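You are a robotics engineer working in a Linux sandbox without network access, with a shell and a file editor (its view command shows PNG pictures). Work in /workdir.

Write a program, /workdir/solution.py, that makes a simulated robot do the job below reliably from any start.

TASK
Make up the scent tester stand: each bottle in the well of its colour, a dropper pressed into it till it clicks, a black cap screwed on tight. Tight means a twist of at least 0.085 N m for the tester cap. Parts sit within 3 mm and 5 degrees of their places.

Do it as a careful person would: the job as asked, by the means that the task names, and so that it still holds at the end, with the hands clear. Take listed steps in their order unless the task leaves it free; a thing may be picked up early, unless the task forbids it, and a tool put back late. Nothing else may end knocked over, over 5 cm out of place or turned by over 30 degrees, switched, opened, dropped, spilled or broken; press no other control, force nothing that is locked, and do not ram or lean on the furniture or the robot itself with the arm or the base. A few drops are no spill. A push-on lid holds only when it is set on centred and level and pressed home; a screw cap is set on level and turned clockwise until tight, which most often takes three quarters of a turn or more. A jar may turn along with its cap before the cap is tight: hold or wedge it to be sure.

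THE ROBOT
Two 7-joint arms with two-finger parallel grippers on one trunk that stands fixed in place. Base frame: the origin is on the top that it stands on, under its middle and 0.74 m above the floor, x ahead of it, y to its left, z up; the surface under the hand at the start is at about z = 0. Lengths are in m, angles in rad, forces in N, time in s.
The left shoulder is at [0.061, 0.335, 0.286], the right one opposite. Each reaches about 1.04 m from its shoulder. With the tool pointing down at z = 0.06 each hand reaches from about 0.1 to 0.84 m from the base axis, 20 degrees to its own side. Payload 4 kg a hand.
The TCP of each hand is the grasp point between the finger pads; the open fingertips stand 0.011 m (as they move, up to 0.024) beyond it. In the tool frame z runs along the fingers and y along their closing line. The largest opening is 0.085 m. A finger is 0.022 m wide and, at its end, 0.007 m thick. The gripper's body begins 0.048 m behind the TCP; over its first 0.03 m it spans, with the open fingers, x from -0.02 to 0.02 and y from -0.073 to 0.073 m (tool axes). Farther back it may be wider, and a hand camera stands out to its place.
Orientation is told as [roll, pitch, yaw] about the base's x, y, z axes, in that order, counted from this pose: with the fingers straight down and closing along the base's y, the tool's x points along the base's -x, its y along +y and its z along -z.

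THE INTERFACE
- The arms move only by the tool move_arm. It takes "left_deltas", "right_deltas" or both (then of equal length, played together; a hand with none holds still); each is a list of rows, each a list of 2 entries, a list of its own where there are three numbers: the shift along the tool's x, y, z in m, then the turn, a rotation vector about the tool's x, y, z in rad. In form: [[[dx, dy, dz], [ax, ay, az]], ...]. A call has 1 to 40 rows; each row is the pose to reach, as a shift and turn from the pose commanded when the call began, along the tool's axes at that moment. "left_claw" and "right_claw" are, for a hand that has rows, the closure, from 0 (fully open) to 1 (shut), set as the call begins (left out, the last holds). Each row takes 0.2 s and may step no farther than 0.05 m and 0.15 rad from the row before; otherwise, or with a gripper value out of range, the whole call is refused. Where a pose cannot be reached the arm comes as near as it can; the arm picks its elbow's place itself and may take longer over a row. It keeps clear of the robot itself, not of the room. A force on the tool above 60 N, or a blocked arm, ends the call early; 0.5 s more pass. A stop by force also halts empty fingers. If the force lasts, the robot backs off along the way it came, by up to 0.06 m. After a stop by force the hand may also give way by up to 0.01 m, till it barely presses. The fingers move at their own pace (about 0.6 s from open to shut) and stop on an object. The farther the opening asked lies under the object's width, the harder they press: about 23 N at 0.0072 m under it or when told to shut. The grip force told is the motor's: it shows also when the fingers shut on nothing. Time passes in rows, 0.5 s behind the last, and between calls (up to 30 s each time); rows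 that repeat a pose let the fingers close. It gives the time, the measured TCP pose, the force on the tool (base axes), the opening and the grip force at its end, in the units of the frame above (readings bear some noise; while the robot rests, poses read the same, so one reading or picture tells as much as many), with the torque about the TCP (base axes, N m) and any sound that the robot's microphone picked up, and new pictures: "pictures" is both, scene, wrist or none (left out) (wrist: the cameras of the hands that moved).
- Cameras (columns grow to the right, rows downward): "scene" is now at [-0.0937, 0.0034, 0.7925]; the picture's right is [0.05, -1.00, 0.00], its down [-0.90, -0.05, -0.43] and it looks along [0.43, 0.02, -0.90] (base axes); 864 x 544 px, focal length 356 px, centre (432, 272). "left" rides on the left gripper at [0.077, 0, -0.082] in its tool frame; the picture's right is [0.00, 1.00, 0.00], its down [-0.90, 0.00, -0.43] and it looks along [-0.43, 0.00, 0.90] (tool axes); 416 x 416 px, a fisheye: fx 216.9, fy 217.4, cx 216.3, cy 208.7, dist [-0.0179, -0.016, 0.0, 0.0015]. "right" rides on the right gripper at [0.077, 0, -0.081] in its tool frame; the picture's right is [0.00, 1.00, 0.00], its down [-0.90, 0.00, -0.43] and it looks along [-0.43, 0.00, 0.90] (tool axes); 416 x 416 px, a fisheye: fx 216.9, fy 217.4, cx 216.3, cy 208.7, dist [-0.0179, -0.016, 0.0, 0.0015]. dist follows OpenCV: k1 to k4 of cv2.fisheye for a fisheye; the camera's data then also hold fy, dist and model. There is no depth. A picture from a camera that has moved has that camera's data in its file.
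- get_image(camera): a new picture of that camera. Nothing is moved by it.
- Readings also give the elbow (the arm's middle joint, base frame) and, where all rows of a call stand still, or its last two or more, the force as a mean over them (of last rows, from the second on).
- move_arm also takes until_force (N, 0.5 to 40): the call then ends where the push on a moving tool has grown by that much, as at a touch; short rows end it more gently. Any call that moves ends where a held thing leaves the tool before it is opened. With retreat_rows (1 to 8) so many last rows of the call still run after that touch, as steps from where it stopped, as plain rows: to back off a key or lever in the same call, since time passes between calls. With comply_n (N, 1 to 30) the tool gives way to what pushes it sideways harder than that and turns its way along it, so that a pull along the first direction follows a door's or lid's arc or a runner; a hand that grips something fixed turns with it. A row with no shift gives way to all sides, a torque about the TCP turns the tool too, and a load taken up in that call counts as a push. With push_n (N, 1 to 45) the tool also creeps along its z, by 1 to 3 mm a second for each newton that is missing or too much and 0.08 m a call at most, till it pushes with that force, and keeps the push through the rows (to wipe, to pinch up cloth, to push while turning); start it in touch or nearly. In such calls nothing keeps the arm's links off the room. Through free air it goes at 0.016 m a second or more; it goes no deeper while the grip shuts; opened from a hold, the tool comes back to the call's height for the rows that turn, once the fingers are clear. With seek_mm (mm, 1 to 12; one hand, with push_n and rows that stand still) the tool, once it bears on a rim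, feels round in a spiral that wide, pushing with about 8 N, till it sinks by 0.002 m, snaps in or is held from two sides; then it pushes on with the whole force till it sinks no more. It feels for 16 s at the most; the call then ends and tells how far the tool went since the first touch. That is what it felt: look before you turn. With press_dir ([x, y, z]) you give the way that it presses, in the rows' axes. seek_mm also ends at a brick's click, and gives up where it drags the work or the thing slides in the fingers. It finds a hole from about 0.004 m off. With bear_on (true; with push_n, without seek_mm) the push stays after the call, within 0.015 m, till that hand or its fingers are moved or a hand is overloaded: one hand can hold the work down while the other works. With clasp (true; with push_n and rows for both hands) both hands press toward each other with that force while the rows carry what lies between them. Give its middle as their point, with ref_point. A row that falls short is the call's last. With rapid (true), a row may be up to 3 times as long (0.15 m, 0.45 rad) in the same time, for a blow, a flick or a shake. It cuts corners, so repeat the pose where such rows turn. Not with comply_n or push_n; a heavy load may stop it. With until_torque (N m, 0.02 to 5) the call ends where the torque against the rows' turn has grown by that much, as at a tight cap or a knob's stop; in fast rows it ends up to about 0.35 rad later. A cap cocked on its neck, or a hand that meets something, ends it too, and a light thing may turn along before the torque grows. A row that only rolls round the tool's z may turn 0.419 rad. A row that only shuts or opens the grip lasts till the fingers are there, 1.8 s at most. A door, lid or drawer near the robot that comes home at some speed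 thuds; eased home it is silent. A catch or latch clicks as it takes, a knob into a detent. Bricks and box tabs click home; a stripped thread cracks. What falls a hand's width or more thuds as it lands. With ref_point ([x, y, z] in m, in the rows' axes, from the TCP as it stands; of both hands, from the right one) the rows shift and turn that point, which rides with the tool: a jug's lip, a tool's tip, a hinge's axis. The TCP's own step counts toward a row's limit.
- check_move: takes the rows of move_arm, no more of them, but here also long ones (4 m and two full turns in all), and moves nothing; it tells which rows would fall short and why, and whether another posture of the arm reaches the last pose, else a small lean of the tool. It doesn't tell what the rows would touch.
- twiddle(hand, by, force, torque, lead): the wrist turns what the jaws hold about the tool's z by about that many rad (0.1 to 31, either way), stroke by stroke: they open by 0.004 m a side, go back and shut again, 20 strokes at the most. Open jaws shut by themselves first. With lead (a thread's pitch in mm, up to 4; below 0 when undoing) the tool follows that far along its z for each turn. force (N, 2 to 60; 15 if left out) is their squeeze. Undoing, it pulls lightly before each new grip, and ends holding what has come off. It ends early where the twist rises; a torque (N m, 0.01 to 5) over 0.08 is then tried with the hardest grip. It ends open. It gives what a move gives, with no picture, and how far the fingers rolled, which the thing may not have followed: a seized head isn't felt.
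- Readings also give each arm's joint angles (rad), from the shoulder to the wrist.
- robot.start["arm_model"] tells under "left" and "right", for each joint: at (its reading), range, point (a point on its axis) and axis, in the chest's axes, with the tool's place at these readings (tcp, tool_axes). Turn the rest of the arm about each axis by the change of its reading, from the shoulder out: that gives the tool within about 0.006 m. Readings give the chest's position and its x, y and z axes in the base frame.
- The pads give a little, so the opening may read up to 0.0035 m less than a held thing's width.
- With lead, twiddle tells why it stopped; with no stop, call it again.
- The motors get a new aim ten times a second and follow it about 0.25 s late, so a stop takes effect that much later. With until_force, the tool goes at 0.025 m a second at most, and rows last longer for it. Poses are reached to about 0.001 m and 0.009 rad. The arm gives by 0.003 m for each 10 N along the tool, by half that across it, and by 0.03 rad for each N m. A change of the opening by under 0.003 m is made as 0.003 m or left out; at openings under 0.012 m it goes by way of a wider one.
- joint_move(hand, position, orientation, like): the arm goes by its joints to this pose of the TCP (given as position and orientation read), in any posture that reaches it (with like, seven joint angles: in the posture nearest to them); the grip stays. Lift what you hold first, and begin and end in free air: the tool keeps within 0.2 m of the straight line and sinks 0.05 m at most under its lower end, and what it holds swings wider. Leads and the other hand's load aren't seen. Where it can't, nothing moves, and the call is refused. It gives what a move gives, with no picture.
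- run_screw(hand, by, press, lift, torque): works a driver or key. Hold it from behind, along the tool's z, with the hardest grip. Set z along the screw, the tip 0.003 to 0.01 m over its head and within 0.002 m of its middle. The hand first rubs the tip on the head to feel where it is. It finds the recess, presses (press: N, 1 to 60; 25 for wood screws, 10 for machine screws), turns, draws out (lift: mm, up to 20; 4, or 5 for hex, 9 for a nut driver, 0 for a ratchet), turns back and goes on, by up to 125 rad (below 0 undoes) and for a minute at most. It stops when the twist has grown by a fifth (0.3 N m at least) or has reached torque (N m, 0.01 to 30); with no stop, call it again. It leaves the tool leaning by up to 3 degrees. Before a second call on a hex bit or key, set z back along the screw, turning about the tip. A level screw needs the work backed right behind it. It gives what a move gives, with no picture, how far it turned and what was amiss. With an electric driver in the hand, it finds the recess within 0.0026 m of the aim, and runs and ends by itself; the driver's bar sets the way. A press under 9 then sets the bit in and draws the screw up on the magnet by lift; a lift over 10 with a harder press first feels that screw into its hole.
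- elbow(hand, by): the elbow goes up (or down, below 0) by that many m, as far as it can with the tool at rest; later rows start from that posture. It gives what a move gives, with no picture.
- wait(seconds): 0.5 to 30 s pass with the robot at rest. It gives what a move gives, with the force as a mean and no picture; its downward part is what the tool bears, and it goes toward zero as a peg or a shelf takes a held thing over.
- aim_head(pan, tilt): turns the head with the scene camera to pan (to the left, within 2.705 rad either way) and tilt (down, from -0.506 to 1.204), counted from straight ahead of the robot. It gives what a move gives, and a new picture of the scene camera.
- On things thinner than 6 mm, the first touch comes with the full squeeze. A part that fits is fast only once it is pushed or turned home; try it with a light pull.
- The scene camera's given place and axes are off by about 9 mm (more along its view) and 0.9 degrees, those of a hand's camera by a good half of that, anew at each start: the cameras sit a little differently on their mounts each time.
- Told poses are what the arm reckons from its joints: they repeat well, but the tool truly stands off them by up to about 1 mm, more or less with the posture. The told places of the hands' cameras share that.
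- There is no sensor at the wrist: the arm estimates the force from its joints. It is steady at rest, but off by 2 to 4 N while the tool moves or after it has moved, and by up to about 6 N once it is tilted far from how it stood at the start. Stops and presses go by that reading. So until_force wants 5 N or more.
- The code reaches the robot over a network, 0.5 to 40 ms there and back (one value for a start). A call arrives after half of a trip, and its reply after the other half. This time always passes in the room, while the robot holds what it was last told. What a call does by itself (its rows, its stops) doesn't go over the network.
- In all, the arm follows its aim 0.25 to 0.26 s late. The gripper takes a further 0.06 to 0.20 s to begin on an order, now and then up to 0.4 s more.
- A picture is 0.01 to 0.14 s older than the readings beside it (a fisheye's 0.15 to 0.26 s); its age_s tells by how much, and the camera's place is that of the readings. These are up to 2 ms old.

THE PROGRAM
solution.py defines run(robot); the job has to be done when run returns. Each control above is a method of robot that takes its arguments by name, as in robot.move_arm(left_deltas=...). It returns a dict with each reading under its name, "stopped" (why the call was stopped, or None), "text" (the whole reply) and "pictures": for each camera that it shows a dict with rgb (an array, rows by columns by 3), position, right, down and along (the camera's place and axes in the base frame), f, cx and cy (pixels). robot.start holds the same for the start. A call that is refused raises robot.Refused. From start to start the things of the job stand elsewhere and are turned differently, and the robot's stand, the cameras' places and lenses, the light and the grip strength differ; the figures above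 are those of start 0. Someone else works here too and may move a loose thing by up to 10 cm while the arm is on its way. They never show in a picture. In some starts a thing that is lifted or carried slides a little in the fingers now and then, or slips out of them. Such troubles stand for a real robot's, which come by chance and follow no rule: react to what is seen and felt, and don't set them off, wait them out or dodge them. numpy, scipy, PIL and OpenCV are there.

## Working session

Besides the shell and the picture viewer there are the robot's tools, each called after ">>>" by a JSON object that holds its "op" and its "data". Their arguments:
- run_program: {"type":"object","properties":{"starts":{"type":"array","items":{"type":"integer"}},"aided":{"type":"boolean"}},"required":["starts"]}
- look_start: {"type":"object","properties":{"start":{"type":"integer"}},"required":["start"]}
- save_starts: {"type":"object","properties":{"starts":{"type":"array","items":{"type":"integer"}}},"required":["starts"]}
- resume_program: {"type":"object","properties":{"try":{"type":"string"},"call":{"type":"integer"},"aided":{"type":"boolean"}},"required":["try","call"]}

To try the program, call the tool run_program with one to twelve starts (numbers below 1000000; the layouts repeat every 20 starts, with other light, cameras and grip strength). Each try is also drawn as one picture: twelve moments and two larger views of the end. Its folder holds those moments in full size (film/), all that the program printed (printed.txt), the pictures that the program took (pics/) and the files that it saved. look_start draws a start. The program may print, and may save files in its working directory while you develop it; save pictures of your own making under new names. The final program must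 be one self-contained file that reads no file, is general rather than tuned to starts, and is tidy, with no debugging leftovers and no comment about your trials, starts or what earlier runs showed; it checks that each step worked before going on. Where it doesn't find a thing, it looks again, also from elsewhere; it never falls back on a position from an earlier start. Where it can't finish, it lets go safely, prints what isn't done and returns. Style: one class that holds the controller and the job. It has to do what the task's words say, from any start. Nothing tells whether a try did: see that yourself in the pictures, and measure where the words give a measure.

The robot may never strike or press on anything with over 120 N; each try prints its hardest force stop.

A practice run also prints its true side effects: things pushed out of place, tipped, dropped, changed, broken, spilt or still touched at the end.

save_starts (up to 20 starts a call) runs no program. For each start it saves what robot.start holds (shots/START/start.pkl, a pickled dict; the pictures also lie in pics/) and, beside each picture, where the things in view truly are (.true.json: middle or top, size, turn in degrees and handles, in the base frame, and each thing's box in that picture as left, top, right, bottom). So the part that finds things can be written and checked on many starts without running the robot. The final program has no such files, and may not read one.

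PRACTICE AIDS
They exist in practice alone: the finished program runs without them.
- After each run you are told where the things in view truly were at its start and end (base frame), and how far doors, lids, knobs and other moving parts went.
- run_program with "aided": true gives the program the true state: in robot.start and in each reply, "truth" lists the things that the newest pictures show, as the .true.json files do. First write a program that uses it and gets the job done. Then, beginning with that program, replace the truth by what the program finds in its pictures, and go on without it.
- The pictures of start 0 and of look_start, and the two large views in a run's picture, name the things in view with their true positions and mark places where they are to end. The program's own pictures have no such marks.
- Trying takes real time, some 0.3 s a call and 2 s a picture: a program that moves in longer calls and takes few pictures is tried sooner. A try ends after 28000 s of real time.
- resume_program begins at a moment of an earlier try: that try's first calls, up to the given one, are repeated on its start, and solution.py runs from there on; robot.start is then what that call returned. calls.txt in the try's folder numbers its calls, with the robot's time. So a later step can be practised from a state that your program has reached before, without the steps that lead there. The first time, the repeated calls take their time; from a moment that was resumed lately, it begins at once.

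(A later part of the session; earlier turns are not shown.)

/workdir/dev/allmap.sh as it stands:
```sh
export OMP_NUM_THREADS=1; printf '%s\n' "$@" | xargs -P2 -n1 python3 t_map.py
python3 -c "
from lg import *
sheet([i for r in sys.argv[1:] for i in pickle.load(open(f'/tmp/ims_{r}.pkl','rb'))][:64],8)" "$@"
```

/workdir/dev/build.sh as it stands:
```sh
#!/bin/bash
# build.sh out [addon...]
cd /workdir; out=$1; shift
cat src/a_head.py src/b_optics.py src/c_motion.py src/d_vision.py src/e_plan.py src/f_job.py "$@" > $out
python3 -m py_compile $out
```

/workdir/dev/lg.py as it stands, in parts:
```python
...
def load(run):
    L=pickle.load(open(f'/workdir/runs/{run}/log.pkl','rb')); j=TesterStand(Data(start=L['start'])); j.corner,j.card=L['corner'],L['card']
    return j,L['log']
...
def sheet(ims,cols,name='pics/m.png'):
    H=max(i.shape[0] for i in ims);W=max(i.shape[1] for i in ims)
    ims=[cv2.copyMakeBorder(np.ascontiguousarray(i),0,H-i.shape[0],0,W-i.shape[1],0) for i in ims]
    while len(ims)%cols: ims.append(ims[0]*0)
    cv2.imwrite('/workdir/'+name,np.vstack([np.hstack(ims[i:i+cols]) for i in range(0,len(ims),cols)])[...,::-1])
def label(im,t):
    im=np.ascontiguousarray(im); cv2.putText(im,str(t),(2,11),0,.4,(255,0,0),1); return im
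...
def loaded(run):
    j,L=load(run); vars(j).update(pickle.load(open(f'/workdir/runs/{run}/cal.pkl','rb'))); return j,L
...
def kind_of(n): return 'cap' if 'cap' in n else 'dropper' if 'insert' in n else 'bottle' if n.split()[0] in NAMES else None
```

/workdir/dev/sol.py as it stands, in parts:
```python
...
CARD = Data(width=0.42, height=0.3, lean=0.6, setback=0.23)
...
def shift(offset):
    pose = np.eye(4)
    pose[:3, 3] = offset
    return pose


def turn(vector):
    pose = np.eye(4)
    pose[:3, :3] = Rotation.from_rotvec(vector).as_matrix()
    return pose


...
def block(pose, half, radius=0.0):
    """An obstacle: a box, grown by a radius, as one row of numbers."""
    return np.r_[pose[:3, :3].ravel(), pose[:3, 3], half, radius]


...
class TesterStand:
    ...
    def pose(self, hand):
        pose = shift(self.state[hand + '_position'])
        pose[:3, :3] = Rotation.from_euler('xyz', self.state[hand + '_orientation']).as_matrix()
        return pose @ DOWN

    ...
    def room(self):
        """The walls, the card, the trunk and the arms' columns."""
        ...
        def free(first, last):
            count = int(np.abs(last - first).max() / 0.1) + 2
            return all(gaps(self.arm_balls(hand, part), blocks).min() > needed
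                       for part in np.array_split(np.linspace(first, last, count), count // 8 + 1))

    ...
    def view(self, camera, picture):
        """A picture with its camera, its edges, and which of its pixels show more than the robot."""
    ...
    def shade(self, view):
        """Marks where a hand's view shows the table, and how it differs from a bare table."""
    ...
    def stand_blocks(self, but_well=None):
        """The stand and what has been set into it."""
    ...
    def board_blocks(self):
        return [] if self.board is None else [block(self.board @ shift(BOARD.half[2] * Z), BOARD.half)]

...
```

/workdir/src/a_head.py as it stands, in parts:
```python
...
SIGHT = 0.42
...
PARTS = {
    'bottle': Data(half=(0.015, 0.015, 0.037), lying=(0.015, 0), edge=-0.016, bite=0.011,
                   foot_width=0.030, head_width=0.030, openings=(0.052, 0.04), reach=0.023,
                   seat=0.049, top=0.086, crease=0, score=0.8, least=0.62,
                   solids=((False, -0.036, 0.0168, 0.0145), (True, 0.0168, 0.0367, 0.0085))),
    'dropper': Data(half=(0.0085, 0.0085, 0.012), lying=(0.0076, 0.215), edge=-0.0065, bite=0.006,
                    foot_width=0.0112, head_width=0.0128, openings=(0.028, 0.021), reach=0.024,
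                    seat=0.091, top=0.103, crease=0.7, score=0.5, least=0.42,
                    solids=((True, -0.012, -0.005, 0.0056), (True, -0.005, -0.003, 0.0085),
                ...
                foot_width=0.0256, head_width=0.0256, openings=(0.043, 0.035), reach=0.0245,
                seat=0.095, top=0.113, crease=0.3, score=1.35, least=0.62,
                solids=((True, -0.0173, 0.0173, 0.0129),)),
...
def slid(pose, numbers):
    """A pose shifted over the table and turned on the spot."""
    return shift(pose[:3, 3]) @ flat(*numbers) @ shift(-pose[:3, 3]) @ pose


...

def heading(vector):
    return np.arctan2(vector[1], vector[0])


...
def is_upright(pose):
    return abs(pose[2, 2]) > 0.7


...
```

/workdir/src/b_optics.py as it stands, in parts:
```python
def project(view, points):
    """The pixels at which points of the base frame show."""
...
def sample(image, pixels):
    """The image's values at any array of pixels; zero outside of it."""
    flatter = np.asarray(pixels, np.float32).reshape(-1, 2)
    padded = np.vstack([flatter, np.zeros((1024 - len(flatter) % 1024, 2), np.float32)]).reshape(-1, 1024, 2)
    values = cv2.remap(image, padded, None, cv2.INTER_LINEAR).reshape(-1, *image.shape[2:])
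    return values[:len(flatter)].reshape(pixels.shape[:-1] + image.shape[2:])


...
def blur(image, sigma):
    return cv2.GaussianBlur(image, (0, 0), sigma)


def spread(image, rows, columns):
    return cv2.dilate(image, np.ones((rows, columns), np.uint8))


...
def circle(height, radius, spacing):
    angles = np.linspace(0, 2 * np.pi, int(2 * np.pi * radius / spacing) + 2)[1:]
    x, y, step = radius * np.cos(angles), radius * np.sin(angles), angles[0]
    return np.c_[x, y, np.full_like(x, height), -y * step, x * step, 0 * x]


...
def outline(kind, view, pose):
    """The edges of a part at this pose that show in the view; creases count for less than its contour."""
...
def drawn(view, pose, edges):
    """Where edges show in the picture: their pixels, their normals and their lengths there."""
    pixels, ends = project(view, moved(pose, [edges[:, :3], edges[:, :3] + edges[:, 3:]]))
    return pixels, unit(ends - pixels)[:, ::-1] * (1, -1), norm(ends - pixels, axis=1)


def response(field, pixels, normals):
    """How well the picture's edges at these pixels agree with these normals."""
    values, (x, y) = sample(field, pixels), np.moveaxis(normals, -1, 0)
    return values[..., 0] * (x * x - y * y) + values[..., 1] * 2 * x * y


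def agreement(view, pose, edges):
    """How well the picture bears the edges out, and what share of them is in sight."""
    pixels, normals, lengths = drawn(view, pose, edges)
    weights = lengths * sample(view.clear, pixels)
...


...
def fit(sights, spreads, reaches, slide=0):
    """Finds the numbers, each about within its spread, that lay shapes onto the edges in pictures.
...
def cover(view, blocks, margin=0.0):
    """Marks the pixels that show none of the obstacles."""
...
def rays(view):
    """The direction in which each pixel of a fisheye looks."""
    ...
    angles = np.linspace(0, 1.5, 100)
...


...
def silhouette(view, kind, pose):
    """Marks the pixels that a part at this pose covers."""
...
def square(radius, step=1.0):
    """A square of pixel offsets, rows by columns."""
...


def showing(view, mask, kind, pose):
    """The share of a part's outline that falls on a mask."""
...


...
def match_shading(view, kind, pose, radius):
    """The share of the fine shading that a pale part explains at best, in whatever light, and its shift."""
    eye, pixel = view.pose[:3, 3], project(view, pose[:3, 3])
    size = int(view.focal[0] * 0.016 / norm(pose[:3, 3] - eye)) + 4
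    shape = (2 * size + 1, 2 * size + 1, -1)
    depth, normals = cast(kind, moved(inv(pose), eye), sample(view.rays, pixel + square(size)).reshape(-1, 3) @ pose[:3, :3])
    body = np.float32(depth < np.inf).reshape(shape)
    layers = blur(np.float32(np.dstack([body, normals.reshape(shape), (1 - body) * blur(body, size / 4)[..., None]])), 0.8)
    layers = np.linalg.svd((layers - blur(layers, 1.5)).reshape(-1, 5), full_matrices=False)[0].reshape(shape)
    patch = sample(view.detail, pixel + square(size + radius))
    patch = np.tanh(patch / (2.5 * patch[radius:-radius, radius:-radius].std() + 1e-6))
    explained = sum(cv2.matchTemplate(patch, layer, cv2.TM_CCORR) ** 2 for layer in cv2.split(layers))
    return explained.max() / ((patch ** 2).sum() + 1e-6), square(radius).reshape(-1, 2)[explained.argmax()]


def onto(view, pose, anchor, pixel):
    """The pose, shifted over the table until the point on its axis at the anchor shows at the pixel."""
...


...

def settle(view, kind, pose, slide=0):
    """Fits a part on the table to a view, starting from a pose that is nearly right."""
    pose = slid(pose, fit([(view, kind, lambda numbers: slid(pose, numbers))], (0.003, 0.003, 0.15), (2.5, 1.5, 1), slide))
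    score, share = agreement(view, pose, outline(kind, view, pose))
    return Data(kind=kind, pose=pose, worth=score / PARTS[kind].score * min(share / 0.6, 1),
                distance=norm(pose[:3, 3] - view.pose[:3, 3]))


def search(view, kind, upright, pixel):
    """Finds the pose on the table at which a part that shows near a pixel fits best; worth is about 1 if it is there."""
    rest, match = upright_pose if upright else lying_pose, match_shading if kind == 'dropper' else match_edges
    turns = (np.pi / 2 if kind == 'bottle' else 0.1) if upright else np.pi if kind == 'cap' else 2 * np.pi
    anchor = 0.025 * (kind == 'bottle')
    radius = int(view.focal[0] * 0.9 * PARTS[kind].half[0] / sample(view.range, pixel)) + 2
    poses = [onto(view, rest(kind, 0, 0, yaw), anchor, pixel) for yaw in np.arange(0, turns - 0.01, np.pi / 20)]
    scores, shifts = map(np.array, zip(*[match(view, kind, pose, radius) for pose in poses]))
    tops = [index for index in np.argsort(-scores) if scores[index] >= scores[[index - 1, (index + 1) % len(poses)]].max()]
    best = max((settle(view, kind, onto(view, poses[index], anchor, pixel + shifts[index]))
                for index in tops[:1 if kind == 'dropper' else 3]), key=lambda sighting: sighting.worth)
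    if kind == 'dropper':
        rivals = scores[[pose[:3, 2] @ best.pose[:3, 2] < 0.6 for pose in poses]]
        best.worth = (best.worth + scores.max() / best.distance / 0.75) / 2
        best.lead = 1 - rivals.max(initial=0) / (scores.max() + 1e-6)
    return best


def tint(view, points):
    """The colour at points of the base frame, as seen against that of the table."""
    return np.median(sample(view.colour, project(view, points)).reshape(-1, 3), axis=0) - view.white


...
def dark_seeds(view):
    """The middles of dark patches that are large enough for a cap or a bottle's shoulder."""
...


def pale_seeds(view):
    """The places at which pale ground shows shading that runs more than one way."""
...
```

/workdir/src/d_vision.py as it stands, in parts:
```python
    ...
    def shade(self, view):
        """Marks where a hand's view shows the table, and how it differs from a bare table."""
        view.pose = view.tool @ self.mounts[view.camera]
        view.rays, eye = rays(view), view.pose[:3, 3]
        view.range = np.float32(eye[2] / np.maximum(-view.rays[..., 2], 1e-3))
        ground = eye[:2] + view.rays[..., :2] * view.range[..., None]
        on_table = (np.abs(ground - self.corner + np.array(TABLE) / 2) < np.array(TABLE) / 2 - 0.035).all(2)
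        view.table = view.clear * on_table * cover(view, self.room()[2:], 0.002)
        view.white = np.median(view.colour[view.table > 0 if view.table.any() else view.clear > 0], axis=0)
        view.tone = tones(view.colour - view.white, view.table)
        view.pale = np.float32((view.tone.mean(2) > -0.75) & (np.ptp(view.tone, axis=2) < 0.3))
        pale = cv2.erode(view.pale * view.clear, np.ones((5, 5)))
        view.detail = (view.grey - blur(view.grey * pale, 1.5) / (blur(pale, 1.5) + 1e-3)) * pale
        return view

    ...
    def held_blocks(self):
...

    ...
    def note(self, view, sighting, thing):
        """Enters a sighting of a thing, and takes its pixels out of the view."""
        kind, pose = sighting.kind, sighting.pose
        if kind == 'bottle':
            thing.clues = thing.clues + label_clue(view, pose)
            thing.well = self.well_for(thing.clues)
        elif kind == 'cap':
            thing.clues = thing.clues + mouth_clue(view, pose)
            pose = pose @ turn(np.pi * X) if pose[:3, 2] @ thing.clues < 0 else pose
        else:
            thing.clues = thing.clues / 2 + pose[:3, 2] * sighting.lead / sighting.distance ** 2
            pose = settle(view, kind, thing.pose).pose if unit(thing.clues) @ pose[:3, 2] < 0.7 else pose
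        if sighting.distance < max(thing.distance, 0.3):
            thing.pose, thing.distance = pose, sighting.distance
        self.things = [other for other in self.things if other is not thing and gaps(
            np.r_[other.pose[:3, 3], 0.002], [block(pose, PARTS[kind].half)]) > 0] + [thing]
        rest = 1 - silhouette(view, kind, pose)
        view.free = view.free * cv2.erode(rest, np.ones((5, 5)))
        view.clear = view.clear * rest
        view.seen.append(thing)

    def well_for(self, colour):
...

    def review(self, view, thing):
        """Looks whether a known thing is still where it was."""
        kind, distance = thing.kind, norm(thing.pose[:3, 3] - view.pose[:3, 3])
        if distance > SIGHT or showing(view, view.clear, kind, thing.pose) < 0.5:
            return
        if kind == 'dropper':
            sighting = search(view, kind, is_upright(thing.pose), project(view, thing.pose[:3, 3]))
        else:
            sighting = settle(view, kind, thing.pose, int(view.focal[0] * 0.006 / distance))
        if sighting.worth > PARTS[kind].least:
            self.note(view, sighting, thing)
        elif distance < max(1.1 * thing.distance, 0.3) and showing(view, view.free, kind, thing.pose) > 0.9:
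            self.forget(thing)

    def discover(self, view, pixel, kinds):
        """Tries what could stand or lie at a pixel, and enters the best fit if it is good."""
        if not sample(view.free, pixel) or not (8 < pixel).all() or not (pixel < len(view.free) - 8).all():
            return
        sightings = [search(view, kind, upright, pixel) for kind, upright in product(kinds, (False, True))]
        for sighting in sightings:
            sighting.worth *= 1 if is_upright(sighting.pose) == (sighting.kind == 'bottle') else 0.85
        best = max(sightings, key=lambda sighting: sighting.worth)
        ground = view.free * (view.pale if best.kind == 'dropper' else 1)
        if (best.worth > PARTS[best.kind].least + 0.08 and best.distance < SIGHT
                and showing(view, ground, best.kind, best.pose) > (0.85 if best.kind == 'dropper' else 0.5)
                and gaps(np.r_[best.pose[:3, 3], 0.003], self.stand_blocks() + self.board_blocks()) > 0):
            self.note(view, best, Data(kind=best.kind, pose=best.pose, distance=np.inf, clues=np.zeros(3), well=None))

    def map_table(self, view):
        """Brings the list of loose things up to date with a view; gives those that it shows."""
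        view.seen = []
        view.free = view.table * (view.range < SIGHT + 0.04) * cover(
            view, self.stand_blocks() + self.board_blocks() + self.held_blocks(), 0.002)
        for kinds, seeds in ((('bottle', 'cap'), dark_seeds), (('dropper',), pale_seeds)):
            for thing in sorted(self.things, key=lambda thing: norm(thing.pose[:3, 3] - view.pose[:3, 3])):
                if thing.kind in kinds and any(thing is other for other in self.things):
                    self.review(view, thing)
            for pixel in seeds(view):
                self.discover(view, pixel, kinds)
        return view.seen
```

View /workdir/pics/m.png

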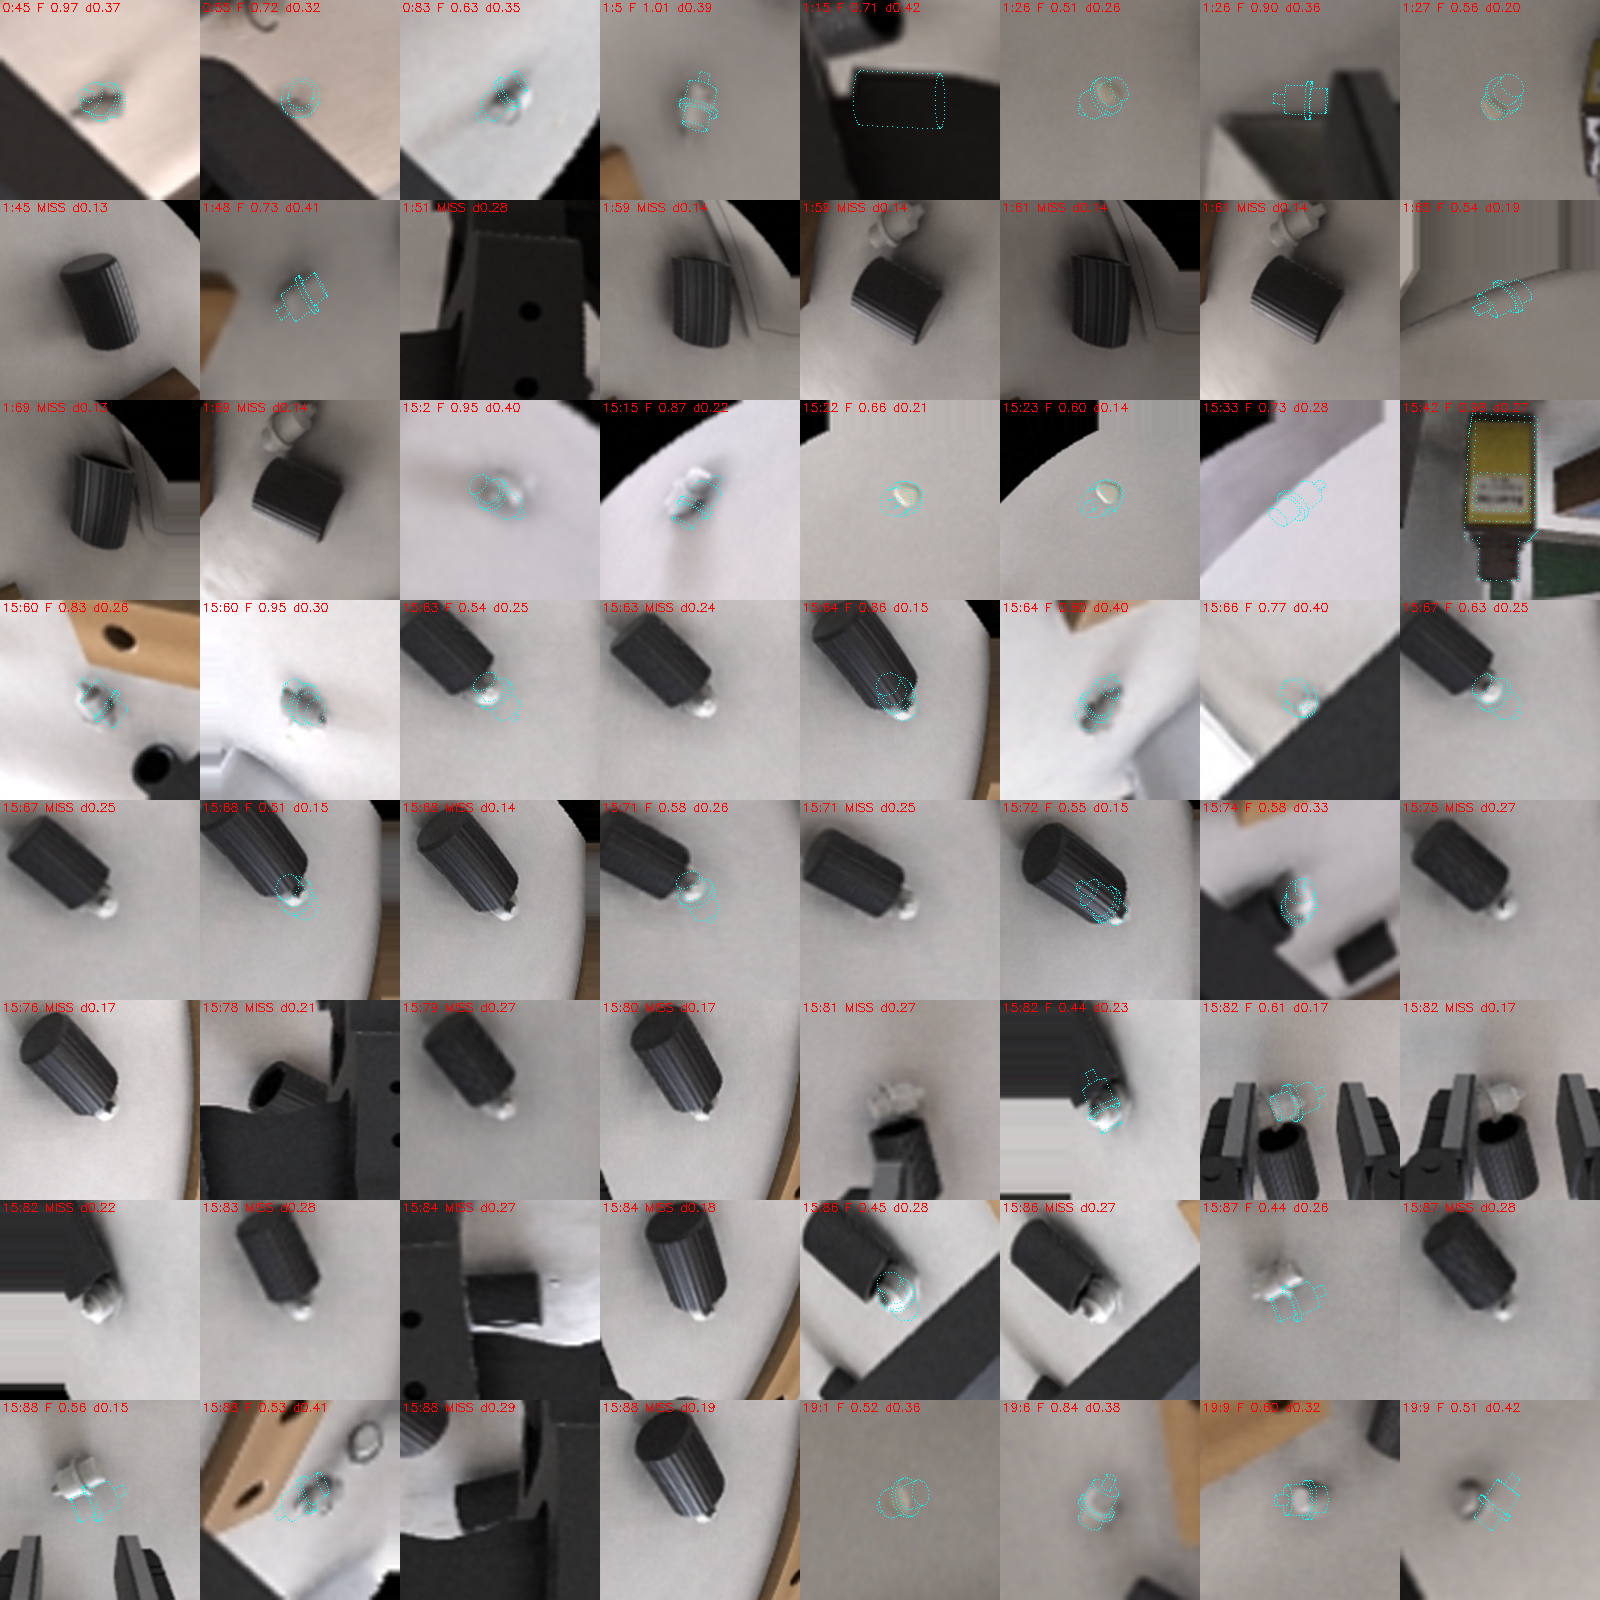

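```bash
cd /workdir; python3 - <<'E'
s=open('src/b_optics.py').read()
old=s[s.index('def search(view'):s.index('def tint(view')]
new='''def search(view, kind, upright, pixel):
    """Finds the pose on the table at which a part that shows near a pixel fits best."""
    rest, match = upright_pose if upright else lying_pose, match_shading if kind == 'dropper' else match_edges
    turns = (np.pi / 2 if kind == 'bottle' else 0.1) if upright else np.pi if kind == 'cap' else 2 * np.pi
    anchor, scale = 0.025 * (kind == 'bottle'), view.focal[0] / max(sample(view.range, pixel), 0.08)
    for step, radius in ((np.pi / 8, 0.013), (np.pi / 20, 0.005)):
        poses = [onto(view, rest(kind, 0, 0, yaw), anchor, pixel) for yaw in np.arange(0, turns - 0.01, step)]
        scores, shifts = map(np.array, zip(*[match(view, kind, pose, int(radius * scale) + 2) for pose in poses]))
        pixels = pixel + shifts
        pixel = pixels[scores.argmax()]
    tops = [index for index in np.argsort(-scores) if scores[index] >= scores[[index - 1, (index + 1) % len(poses)]].max()]
    best = max((settle(view, kind, onto(view, poses[index], anchor, pixels[index]))
                for index in tops[:1 if kind == 'dropper' else 3]), key=lambda sighting: sighting.worth)
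    if kind == 'dropper':
        rivals = scores[[pose[:3, 2] @ best.pose[:3, 2] < 0.6 for pose in poses]]
        best.worth = (best.worth + scores.max() / best.distance / 0.85) / 2
        best.lead = 1 - rivals.max(initial=0) / (scores.max() + 1e-6)
    return best


'''
s=s.replace(old,new)
open('src/b_optics.py','w').write(s)
E
dev/build.sh dev/sol.py; cd dev; cat > t_crumb.py <<'E'
from lg import *
r=sys.argv[1]; j,L=loaded(r); R=[]
for i,e in enumerate(L):
    if e['tag'] not in('look_at','close_in') or (i>44 and i%2==0): continue
    v=j.shade(view(j,e)); v.free=v.table*(v.range<.46)*cover(v,j.stand_blocks()+j.board_blocks(),.002)
    T=[(kind_of(t['name']),np.array(t['centre']),t) for t in e['truth'] if kind_of(t['name']) and t['centre'][2]<.043]
    v.free=v.free*cover(v,[block(shift(c),(0,0,.022*(k=='bottle')),.019) for k,c,t in T if k!='dropper'])
    for u in pale_seeds(v):
        if not v.free[u[1],u[0]]: continue
        s=search(v,'dropper',False,u); m=silhouette(v,'dropper',s.pose); s.show=showing(v,v.free*v.pale,'dropper',s.pose)
        if s.show<.85 or s.distance>.42: continue
        s.err=min([norm(c-s.pose[:3,3]) for k,c,t in T if k=='dropper']+[9]); s.i=i; s.r=r
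        warm=blur(v.tone[...,0]-v.tone[...,2],max(1,217*.002/s.distance)); s.warm=warm[m>0].max()
        big=spread(m,5,5)>0; w=np.maximum(blur(v.detail,.7)[big]**2-4*np.median(blur(v.detail,.7)[v.free>0]**2),0)+1e-12; w=np.sqrt(w); ra=v.rays[big]*s.distance
        c=w@ra/w.sum(); s.gyr=np.sqrt(w@((ra-c)**2).sum(1)/w.sum())*1e3
        s.depth=-np.percentile(blur(v.tone.mean(2),1)[big],5)
        u=project(v,s.pose[:3,3]); Rr=int(217*.025/s.distance); s.im=cv2.resize(cv2.getRectSubPix(v.rgb,(2*Rr+1,2*Rr+1),tuple(map(float,u))),(130,130),interpolation=cv2.INTER_CUBIC)
        R.append(s); v.free=v.free*(1-spread(m,5,5)*(s.worth>.4))
pickle.dump(R,open(f'/tmp/cr_{r}.pkl','wb'))
E
export OMP_NUM_THREADS=1; printf '%s\n' 011_start{0,1,15,19} | xargs -P2 -n1 python3 t_crumb.py
cat > t_crumb2.py <<'E'
from lg import *
np.set_printoptions(precision=3,suppress=True,linewidth=170)
R=[s for f in glob.glob('/tmp/cr_*.pkl') for s in pickle.load(open(f,'rb'))]
P=lambda a:np.percentile(a,[0,2,10,50,90,98,100]) if len(a) else None
G=[s for s in R if s.err<.006]; B=sorted([s for s in R if s.err>.02 and s.worth>.33],key=lambda s:-s.worth); print(len(G),len(B),len(R))
for f in('worth','warm','gyr','depth'): print(f,P([getattr(s,f) for s in G]),P([getattr(s,f) for s in B]))
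ims=[]
for s in B[:36]+sorted(G,key=lambda s:s.worth)[:12]:
    im=label(s.im,f'{s.r[9:]}:{s.i} {s.worth:.2f} d{s.distance:.2f}'); cv2.putText(im,f'w{s.warm:.2f} g{s.gyr:.1f} {s.depth:.2f}',(2,125),0,.4,(255,0,0),1); ims.append(im)
sheet(ims,12)
E
python3 t_crumb2.py
```

```text
207 51 443
worth [0.354 0.385 0.586 0.999 1.695 2.064 2.302] [0.331 0.332 0.343 0.403 0.519 0.563 0.623]
warm [-0.006  0.001  0.009  0.018  0.036  0.06   0.081] [-0.     0.002  0.009  0.064  0.089  0.098  0.23 ]
gyr [ 6.657  6.889  7.543  8.493  9.17   9.755 10.806] [ 3.64   3.903  4.548  6.303  9.546 10.055 10.147]
depth [0.06  0.122 0.165 0.307 0.518 1.067 1.783] [-0.009  0.013  0.033  0.06   0.557  1.205  1.437]
```

View /workdir/pics/m.png

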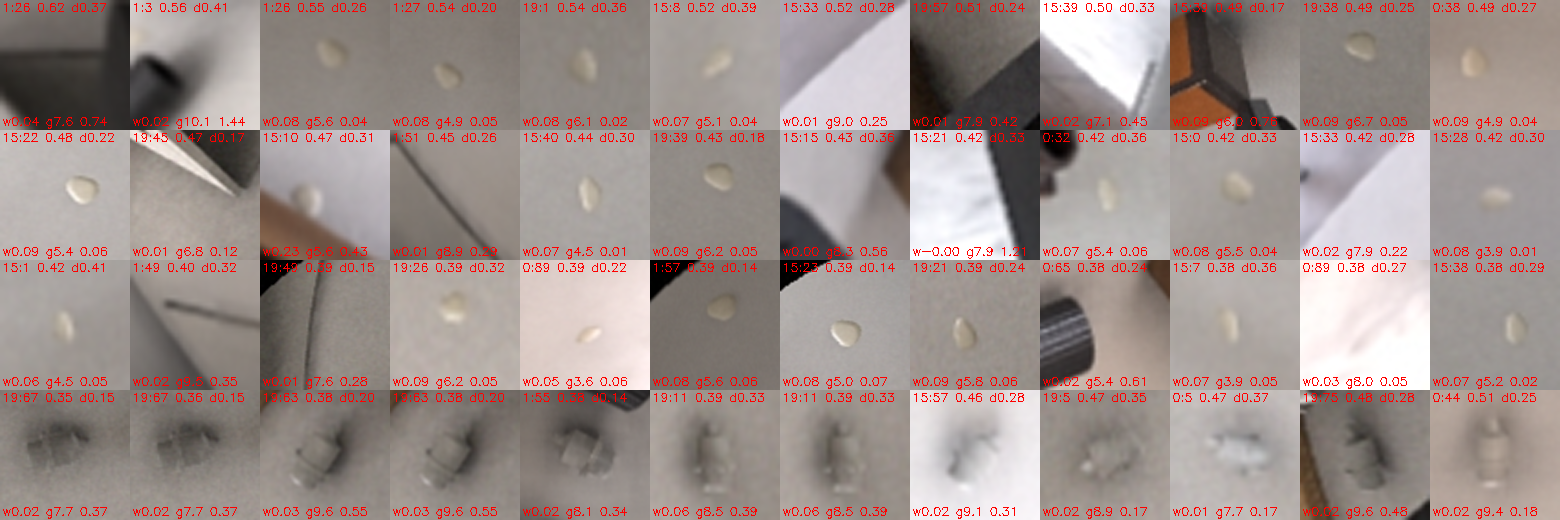

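```bash
cd /workdir; python3 - <<'E'
s=open('src/a_head.py').read()
s=s.replace("score=0.8, least=0.62,","score=0.8, least=0.55, shade=(20, 0.3),").replace("score=0.5, least=0.42,","score=0.5, least=0.3, shade=(5, 0.12),").replace("score=1.35, least=0.62,","score=1.35, least=0.42, shade=(40, 0.6),")
open('src/a_head.py','w').write(s)
s=open('src/b_optics.py').read()
old=s[s.index('def settle(view'):s.index('def search(view')]
new='''def settle(view, kind, pose, slide=0):
    """Fits a part on the table to a view, starting from a pose that is nearly right."""
    pose = slid(pose, fit([(view, kind, lambda numbers: slid(pose, numbers))], (0.003, 0.003, 0.15), (2.5, 1.5, 1), slide))
    score, share = agreement(view, pose, outline(kind, view, pose))
    tone = view.tone[spread(silhouette(view, kind, pose), 3, 3) * view.clear > 0].mean(1)
    percent, depth = PARTS[kind].shade
    sure = min(share / 0.6, 1) * np.clip(-np.percentile(np.r_[tone, 0], percent) / depth, 0, 1)
    return Data(kind=kind, pose=pose, worth=sure * score / PARTS[kind].score, sure=sure,
                distance=norm(pose[:3, 3] - view.pose[:3, 3]))


'''
s=s.replace(old,new).replace("best.worth = (best.worth + scores.max() / best.distance / 0.85) / 2","best.worth = (best.worth + best.sure * scores.max() / best.distance / 0.85) / 2")
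open('src/b_optics.py','w').write(s)
s=open('src/d_vision.py').read()
i=s.index('    def discover(self')
s=s[:i]+'''    def discover(self, view, pixel, kinds):
        """Tries what could stand or lie at a pixel, and enters the best fit if it is good."""
        if not sample(view.free, pixel):
            return
        sightings = [search(view, kind, upright, pixel) for kind, upright in product(kinds, (False, True))]
        for sighting in sightings:
            sighting.worth *= 1 if is_upright(sighting.pose) == (sighting.kind == 'bottle') else 0.85
        best = max(sightings, key=lambda sighting: sighting.worth)
        kind, pose = best.kind, best.pose
        known = [thing for thing in self.things if thing.kind == kind and norm(thing.pose[:3, 3] - pose[:3, 3]) < 0.011]
        if (best.worth > PARTS[kind].least + (0 if known else 0.15) and best.distance < SIGHT
                and showing(view, view.free, kind, pose) > (0.6 if kind == 'bottle' else 0.85)):
            self.note(view, best, known[0] if known else self.new_thing(kind, pose))

    def new_thing(self, kind, pose, clues=np.zeros(3)):
        return Data(kind=kind, pose=pose, distance=np.inf, clues=clues, well=self.well_for(clues))

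    def map_table(self, view):
        """Brings the list of loose things up to date with a view; gives those that it shows."""
        view.seen = []
        view.free = (view.table * (view.range < SIGHT + 0.04) * cv2.erode(view.clear, np.ones((9, 9)), borderValue=0)
                     * cover(view, self.stand_blocks() + self.board_blocks() + self.held_blocks(), 0.002))
        things = sorted(self.things, key=lambda thing: norm(thing.pose[:3, 3] - view.pose[:3, 3]))
        for thing in things:
            if thing.kind != 'dropper':
                self.review(view, thing)
        for pixel in dark_seeds(view):
            self.discover(view, pixel, ('bottle', 'cap'))
        for pixel in pale_seeds(view):
            self.discover(view, pixel, ('dropper',))
        for thing in things:
            if thing.kind == 'dropper':
                self.review(view, thing)
        return view.seen
'''
s=s.replace("""        if distance > SIGHT or showing(view, view.clear, kind, thing.pose) < 0.5:
            return
""","""        if (distance > SIGHT or not among(thing, self.things) or among(thing, view.seen)
                or showing(view, view.clear, kind, thing.pose) < 0.6):
            return
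""")
open('src/d_vision.py','w').write(s)
s=open('src/a_head.py').read()
s=s.replace('''def heading(vector):''','''def among(thing, things):
    return any(thing is other for other in things)


def heading(vector):''')
open('src/a_head.py','w').write(s)
E
dev/build.sh dev/sol.py; cd dev; time bash allmap.sh 011_start{0,1,19,15}
```

```text
011_start0 [221, 0] 9
011_start1 [253, 0] 18
011_start19 [279, 0] 9
011_start15 [285, 0] 46
real	2m44.483s
user	4m38.020s
sys	0m1.177s
```

View /workdir/pics/m.png

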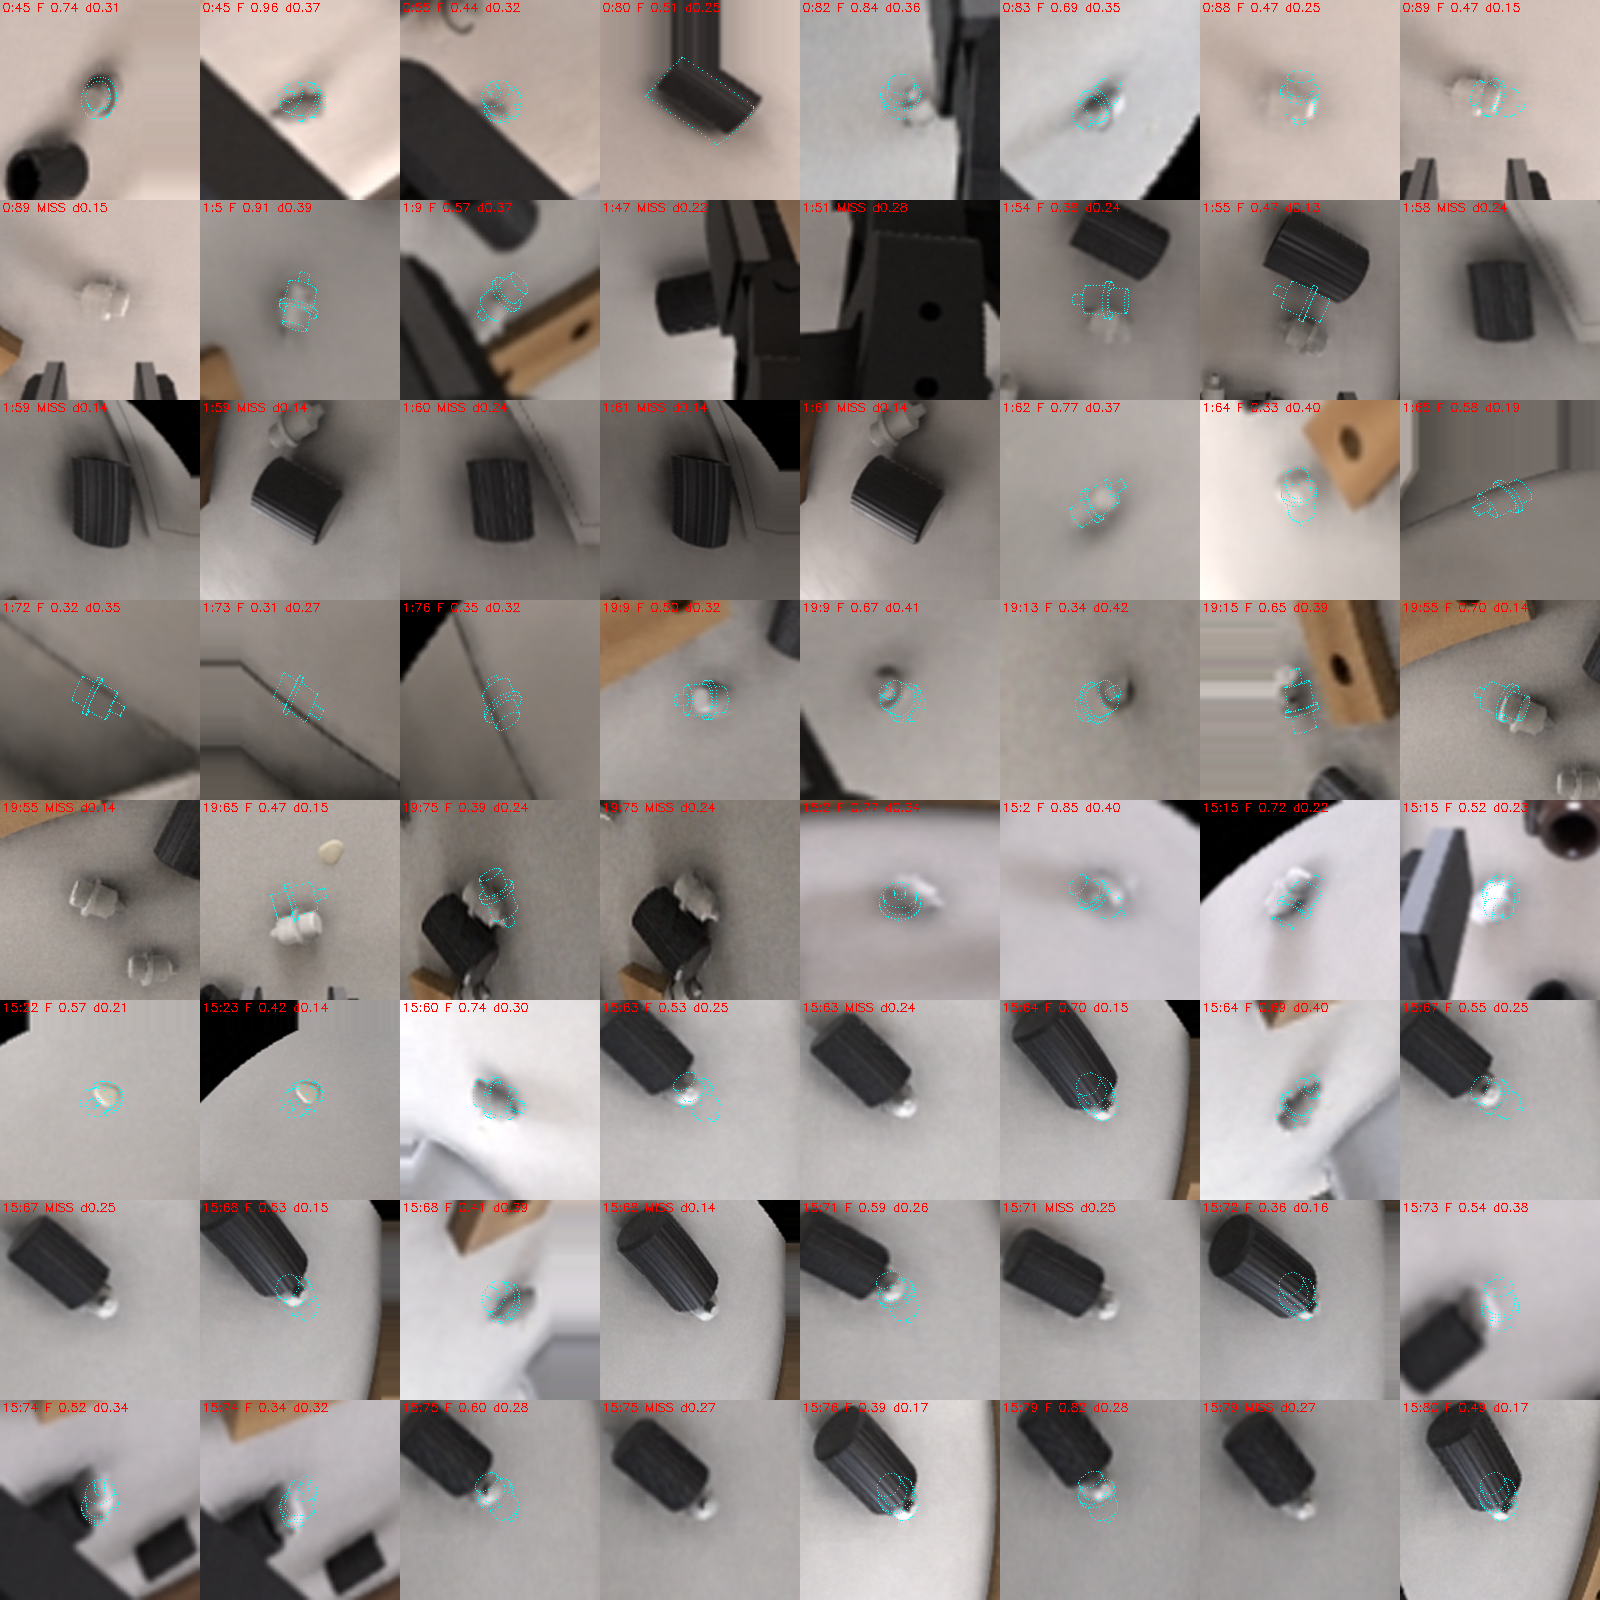

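```bash
cd /workdir; python3 - <<'E'
s=open('src/b_optics.py').read()
old=s[s.index("    anchor, scale = 0.025"):s.index("    tops = [index")]
new='''    anchor, radius = 0.025 * (kind == 'bottle'), int(0.011 * view.focal[0] / max(sample(view.range, pixel), 0.08)) + 2
    poses = [onto(view, rest(kind, 0, 0, yaw), anchor, pixel) for yaw in np.arange(0, turns - 0.01, np.pi / 20)]
    scores, shifts = map(np.array, zip(*[match(view, kind, pose, radius) for pose in poses]))
'''
s=s.replace(old,new).replace("anchor, pixels[index]))","anchor, pixel + shifts[index]))")
s=s.replace("""    return explained.max() / ((patch ** 2).sum() + 1e-6), square(radius)""","""    return explained.max() / ((patch[radius // 2:-radius // 2, radius // 2:-radius // 2] ** 2).sum() + 1e-6), square(radius)""")
open('src/b_optics.py','w').write(s)
s=open('src/d_vision.py').read()
s=s.replace("""        view.free = view.free * cv2.erode(rest, np.ones((5, 5)))
        view.clear = view.clear * rest
""","""        view.free = view.free * cv2.erode(rest, np.ones((5, 5)))
        view.clear, view.detail = view.clear * rest, view.detail * cv2.erode(rest, np.ones((5, 5)))
""")
s=s.replace("""        view.table = view.clear * on_table * cover(view, self.room()[2:], 0.002)
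""","""        behind = block(self.card @ turn(-CARD.lean * Y) @ shift(0.14 * X), (0.12, CARD.width / 2, 0), 0.012)
        view.table = view.clear * on_table * cover(view, self.room()[2:] + [behind])
""")
s=s.replace("> (0.6 if kind == 'bottle' else 0.85)):","> (0.85 if kind == 'dropper' else 0.65)):")
open('src/d_vision.py','w').write(s)
E
dev/build.sh dev/sol.py; cd dev; cat > t_one.py <<'E'
from lg import *
for a in sys.argv[1:]:
    r,i,k=a.split(':'); j,L=loaded('011_start'+r); v=j.shade(view(j,L[int(i)]))
    for t in v.truth:
        c=np.array(t['centre'])
        if kind_of(t['name'])==k and norm(c-v.pose[:3,3])<.2:
            s=search(v,k,False,project(v,c)); E=outline(k,v,s.pose); px,n,l=drawn(v,s.pose,E); rs=response(v.edges,px,n)
            print(a,'worth %.2f sure %.2f err %.1f'%(s.worth,s.sure,norm(s.pose[:3,3]-c)*1e3),'%.2f %.2f'%agreement(v,s.pose,E),np.percentile(v.tone.mean(2)[silhouette(v,k,s.pose)>0],[10,40,70]).round(2))
E
python3 t_one.py 1:59:cap 1:45:cap 1:61:cap 0:93:cap 0:89:dropper 19:55:dropper 19:65:dropper 1:55:dropper
```

```text
1:59:cap worth 0.61 sure 1.00 err 1.5 0.82 1.00 [-0.89 -0.64 -0.46]
1:59:cap worth 0.41 sure 1.00 err 1.7 0.55 1.00 [-1.29 -1.15 -0.88]
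1:45:cap worth 0.81 sure 1.00 err 1.0 1.09 1.00 [-1.13 -1.01 -0.87]
1:45:cap worth 0.58 sure 1.00 err 1.0 0.78 1.00 [-1.26 -1.08 -0.63]
1:61:cap worth 0.61 sure 1.00 err 1.6 0.82 1.00 [-1.03 -0.83 -0.64]
1:61:cap worth 0.39 sure 1.00 err 1.4 0.53 1.00 [-1.31 -1.16 -0.93]
0:93:cap worth 0.81 sure 1.00 err 0.5 1.09 1.00 [-1.14 -0.92 -0.57]
0:89:dropper worth 0.84 sure 1.00 err 0.6 0.26 1.00 [-0.12 -0.01  0.05]
0:89:dropper worth 0.28 sure 0.73 err 38.9 0.08 0.44 [-0.96 -0.77 -0.53]
0:89:dropper worth 0.21 sure 0.56 err 109.8 0.02 0.33 [-0.5  -0.3  -0.05]
19:55:dropper worth 2.01 sure 1.00 err 0.5 0.79 1.00 [-0.5  -0.08  0.14]
19:55:dropper worth 1.04 sure 1.00 err 0.7 0.43 1.00 [-0.3  -0.1   0.06]
19:55:dropper worth 1.16 sure 1.00 err 0.8 0.61 1.00 [-0.22 -0.08  0.08]
19:65:dropper worth 1.98 sure 1.00 err 0.6 0.68 1.00 [-0.14  0.13  0.26]
1:55:dropper worth 2.20 sure 1.00 err 1.1 0.57 1.00 [-0.36 -0.1   0.13]
1:55:dropper worth 0.47 sure 1.00 err 1.2 0.10 1.00 [-0.18 -0.08  0.01]
```

```bash
cd /workdir/dev; cat > t_one2.py <<'E'
from lg import *
ims=[]
for a in sys.argv[1:]:
    r,i,k=a.split(':'); j,L=loaded('011_start'+r); v=j.shade(view(j,L[int(i)]))
    for t in v.truth:
        c=np.array(t['centre'])
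        if kind_of(t['name'])==k and norm(c-v.pose[:3,3])<.17:
            s=search(v,k,False,project(v,c)); E=outline(k,v,s.pose); px,n,l=drawn(v,s.pose,E); rs=response(v.edges,px,n); u=project(v,c); R=40
            im=cv2.resize(cv2.getRectSubPix(np.uint8(255*(v.rgb/255)**.6),(2*R+1,2*R+1),tuple(map(float,u))),(405,405),interpolation=cv2.INTER_CUBIC)
            for p,x in zip((px-u)*5+202,rs): cv2.circle(im,tuple(map(int,p)),1,(0,255,0) if x>.7 else (255,255,0) if x>.3 else (255,0,0),-1)
            ims.append(im)
sheet(ims,4)
E
python3 t_one2.py 1:59:cap 1:45:cap 0:93:cap 0:103:cap 15:84:cap 19:55:cap
```

```text
(no output)
```

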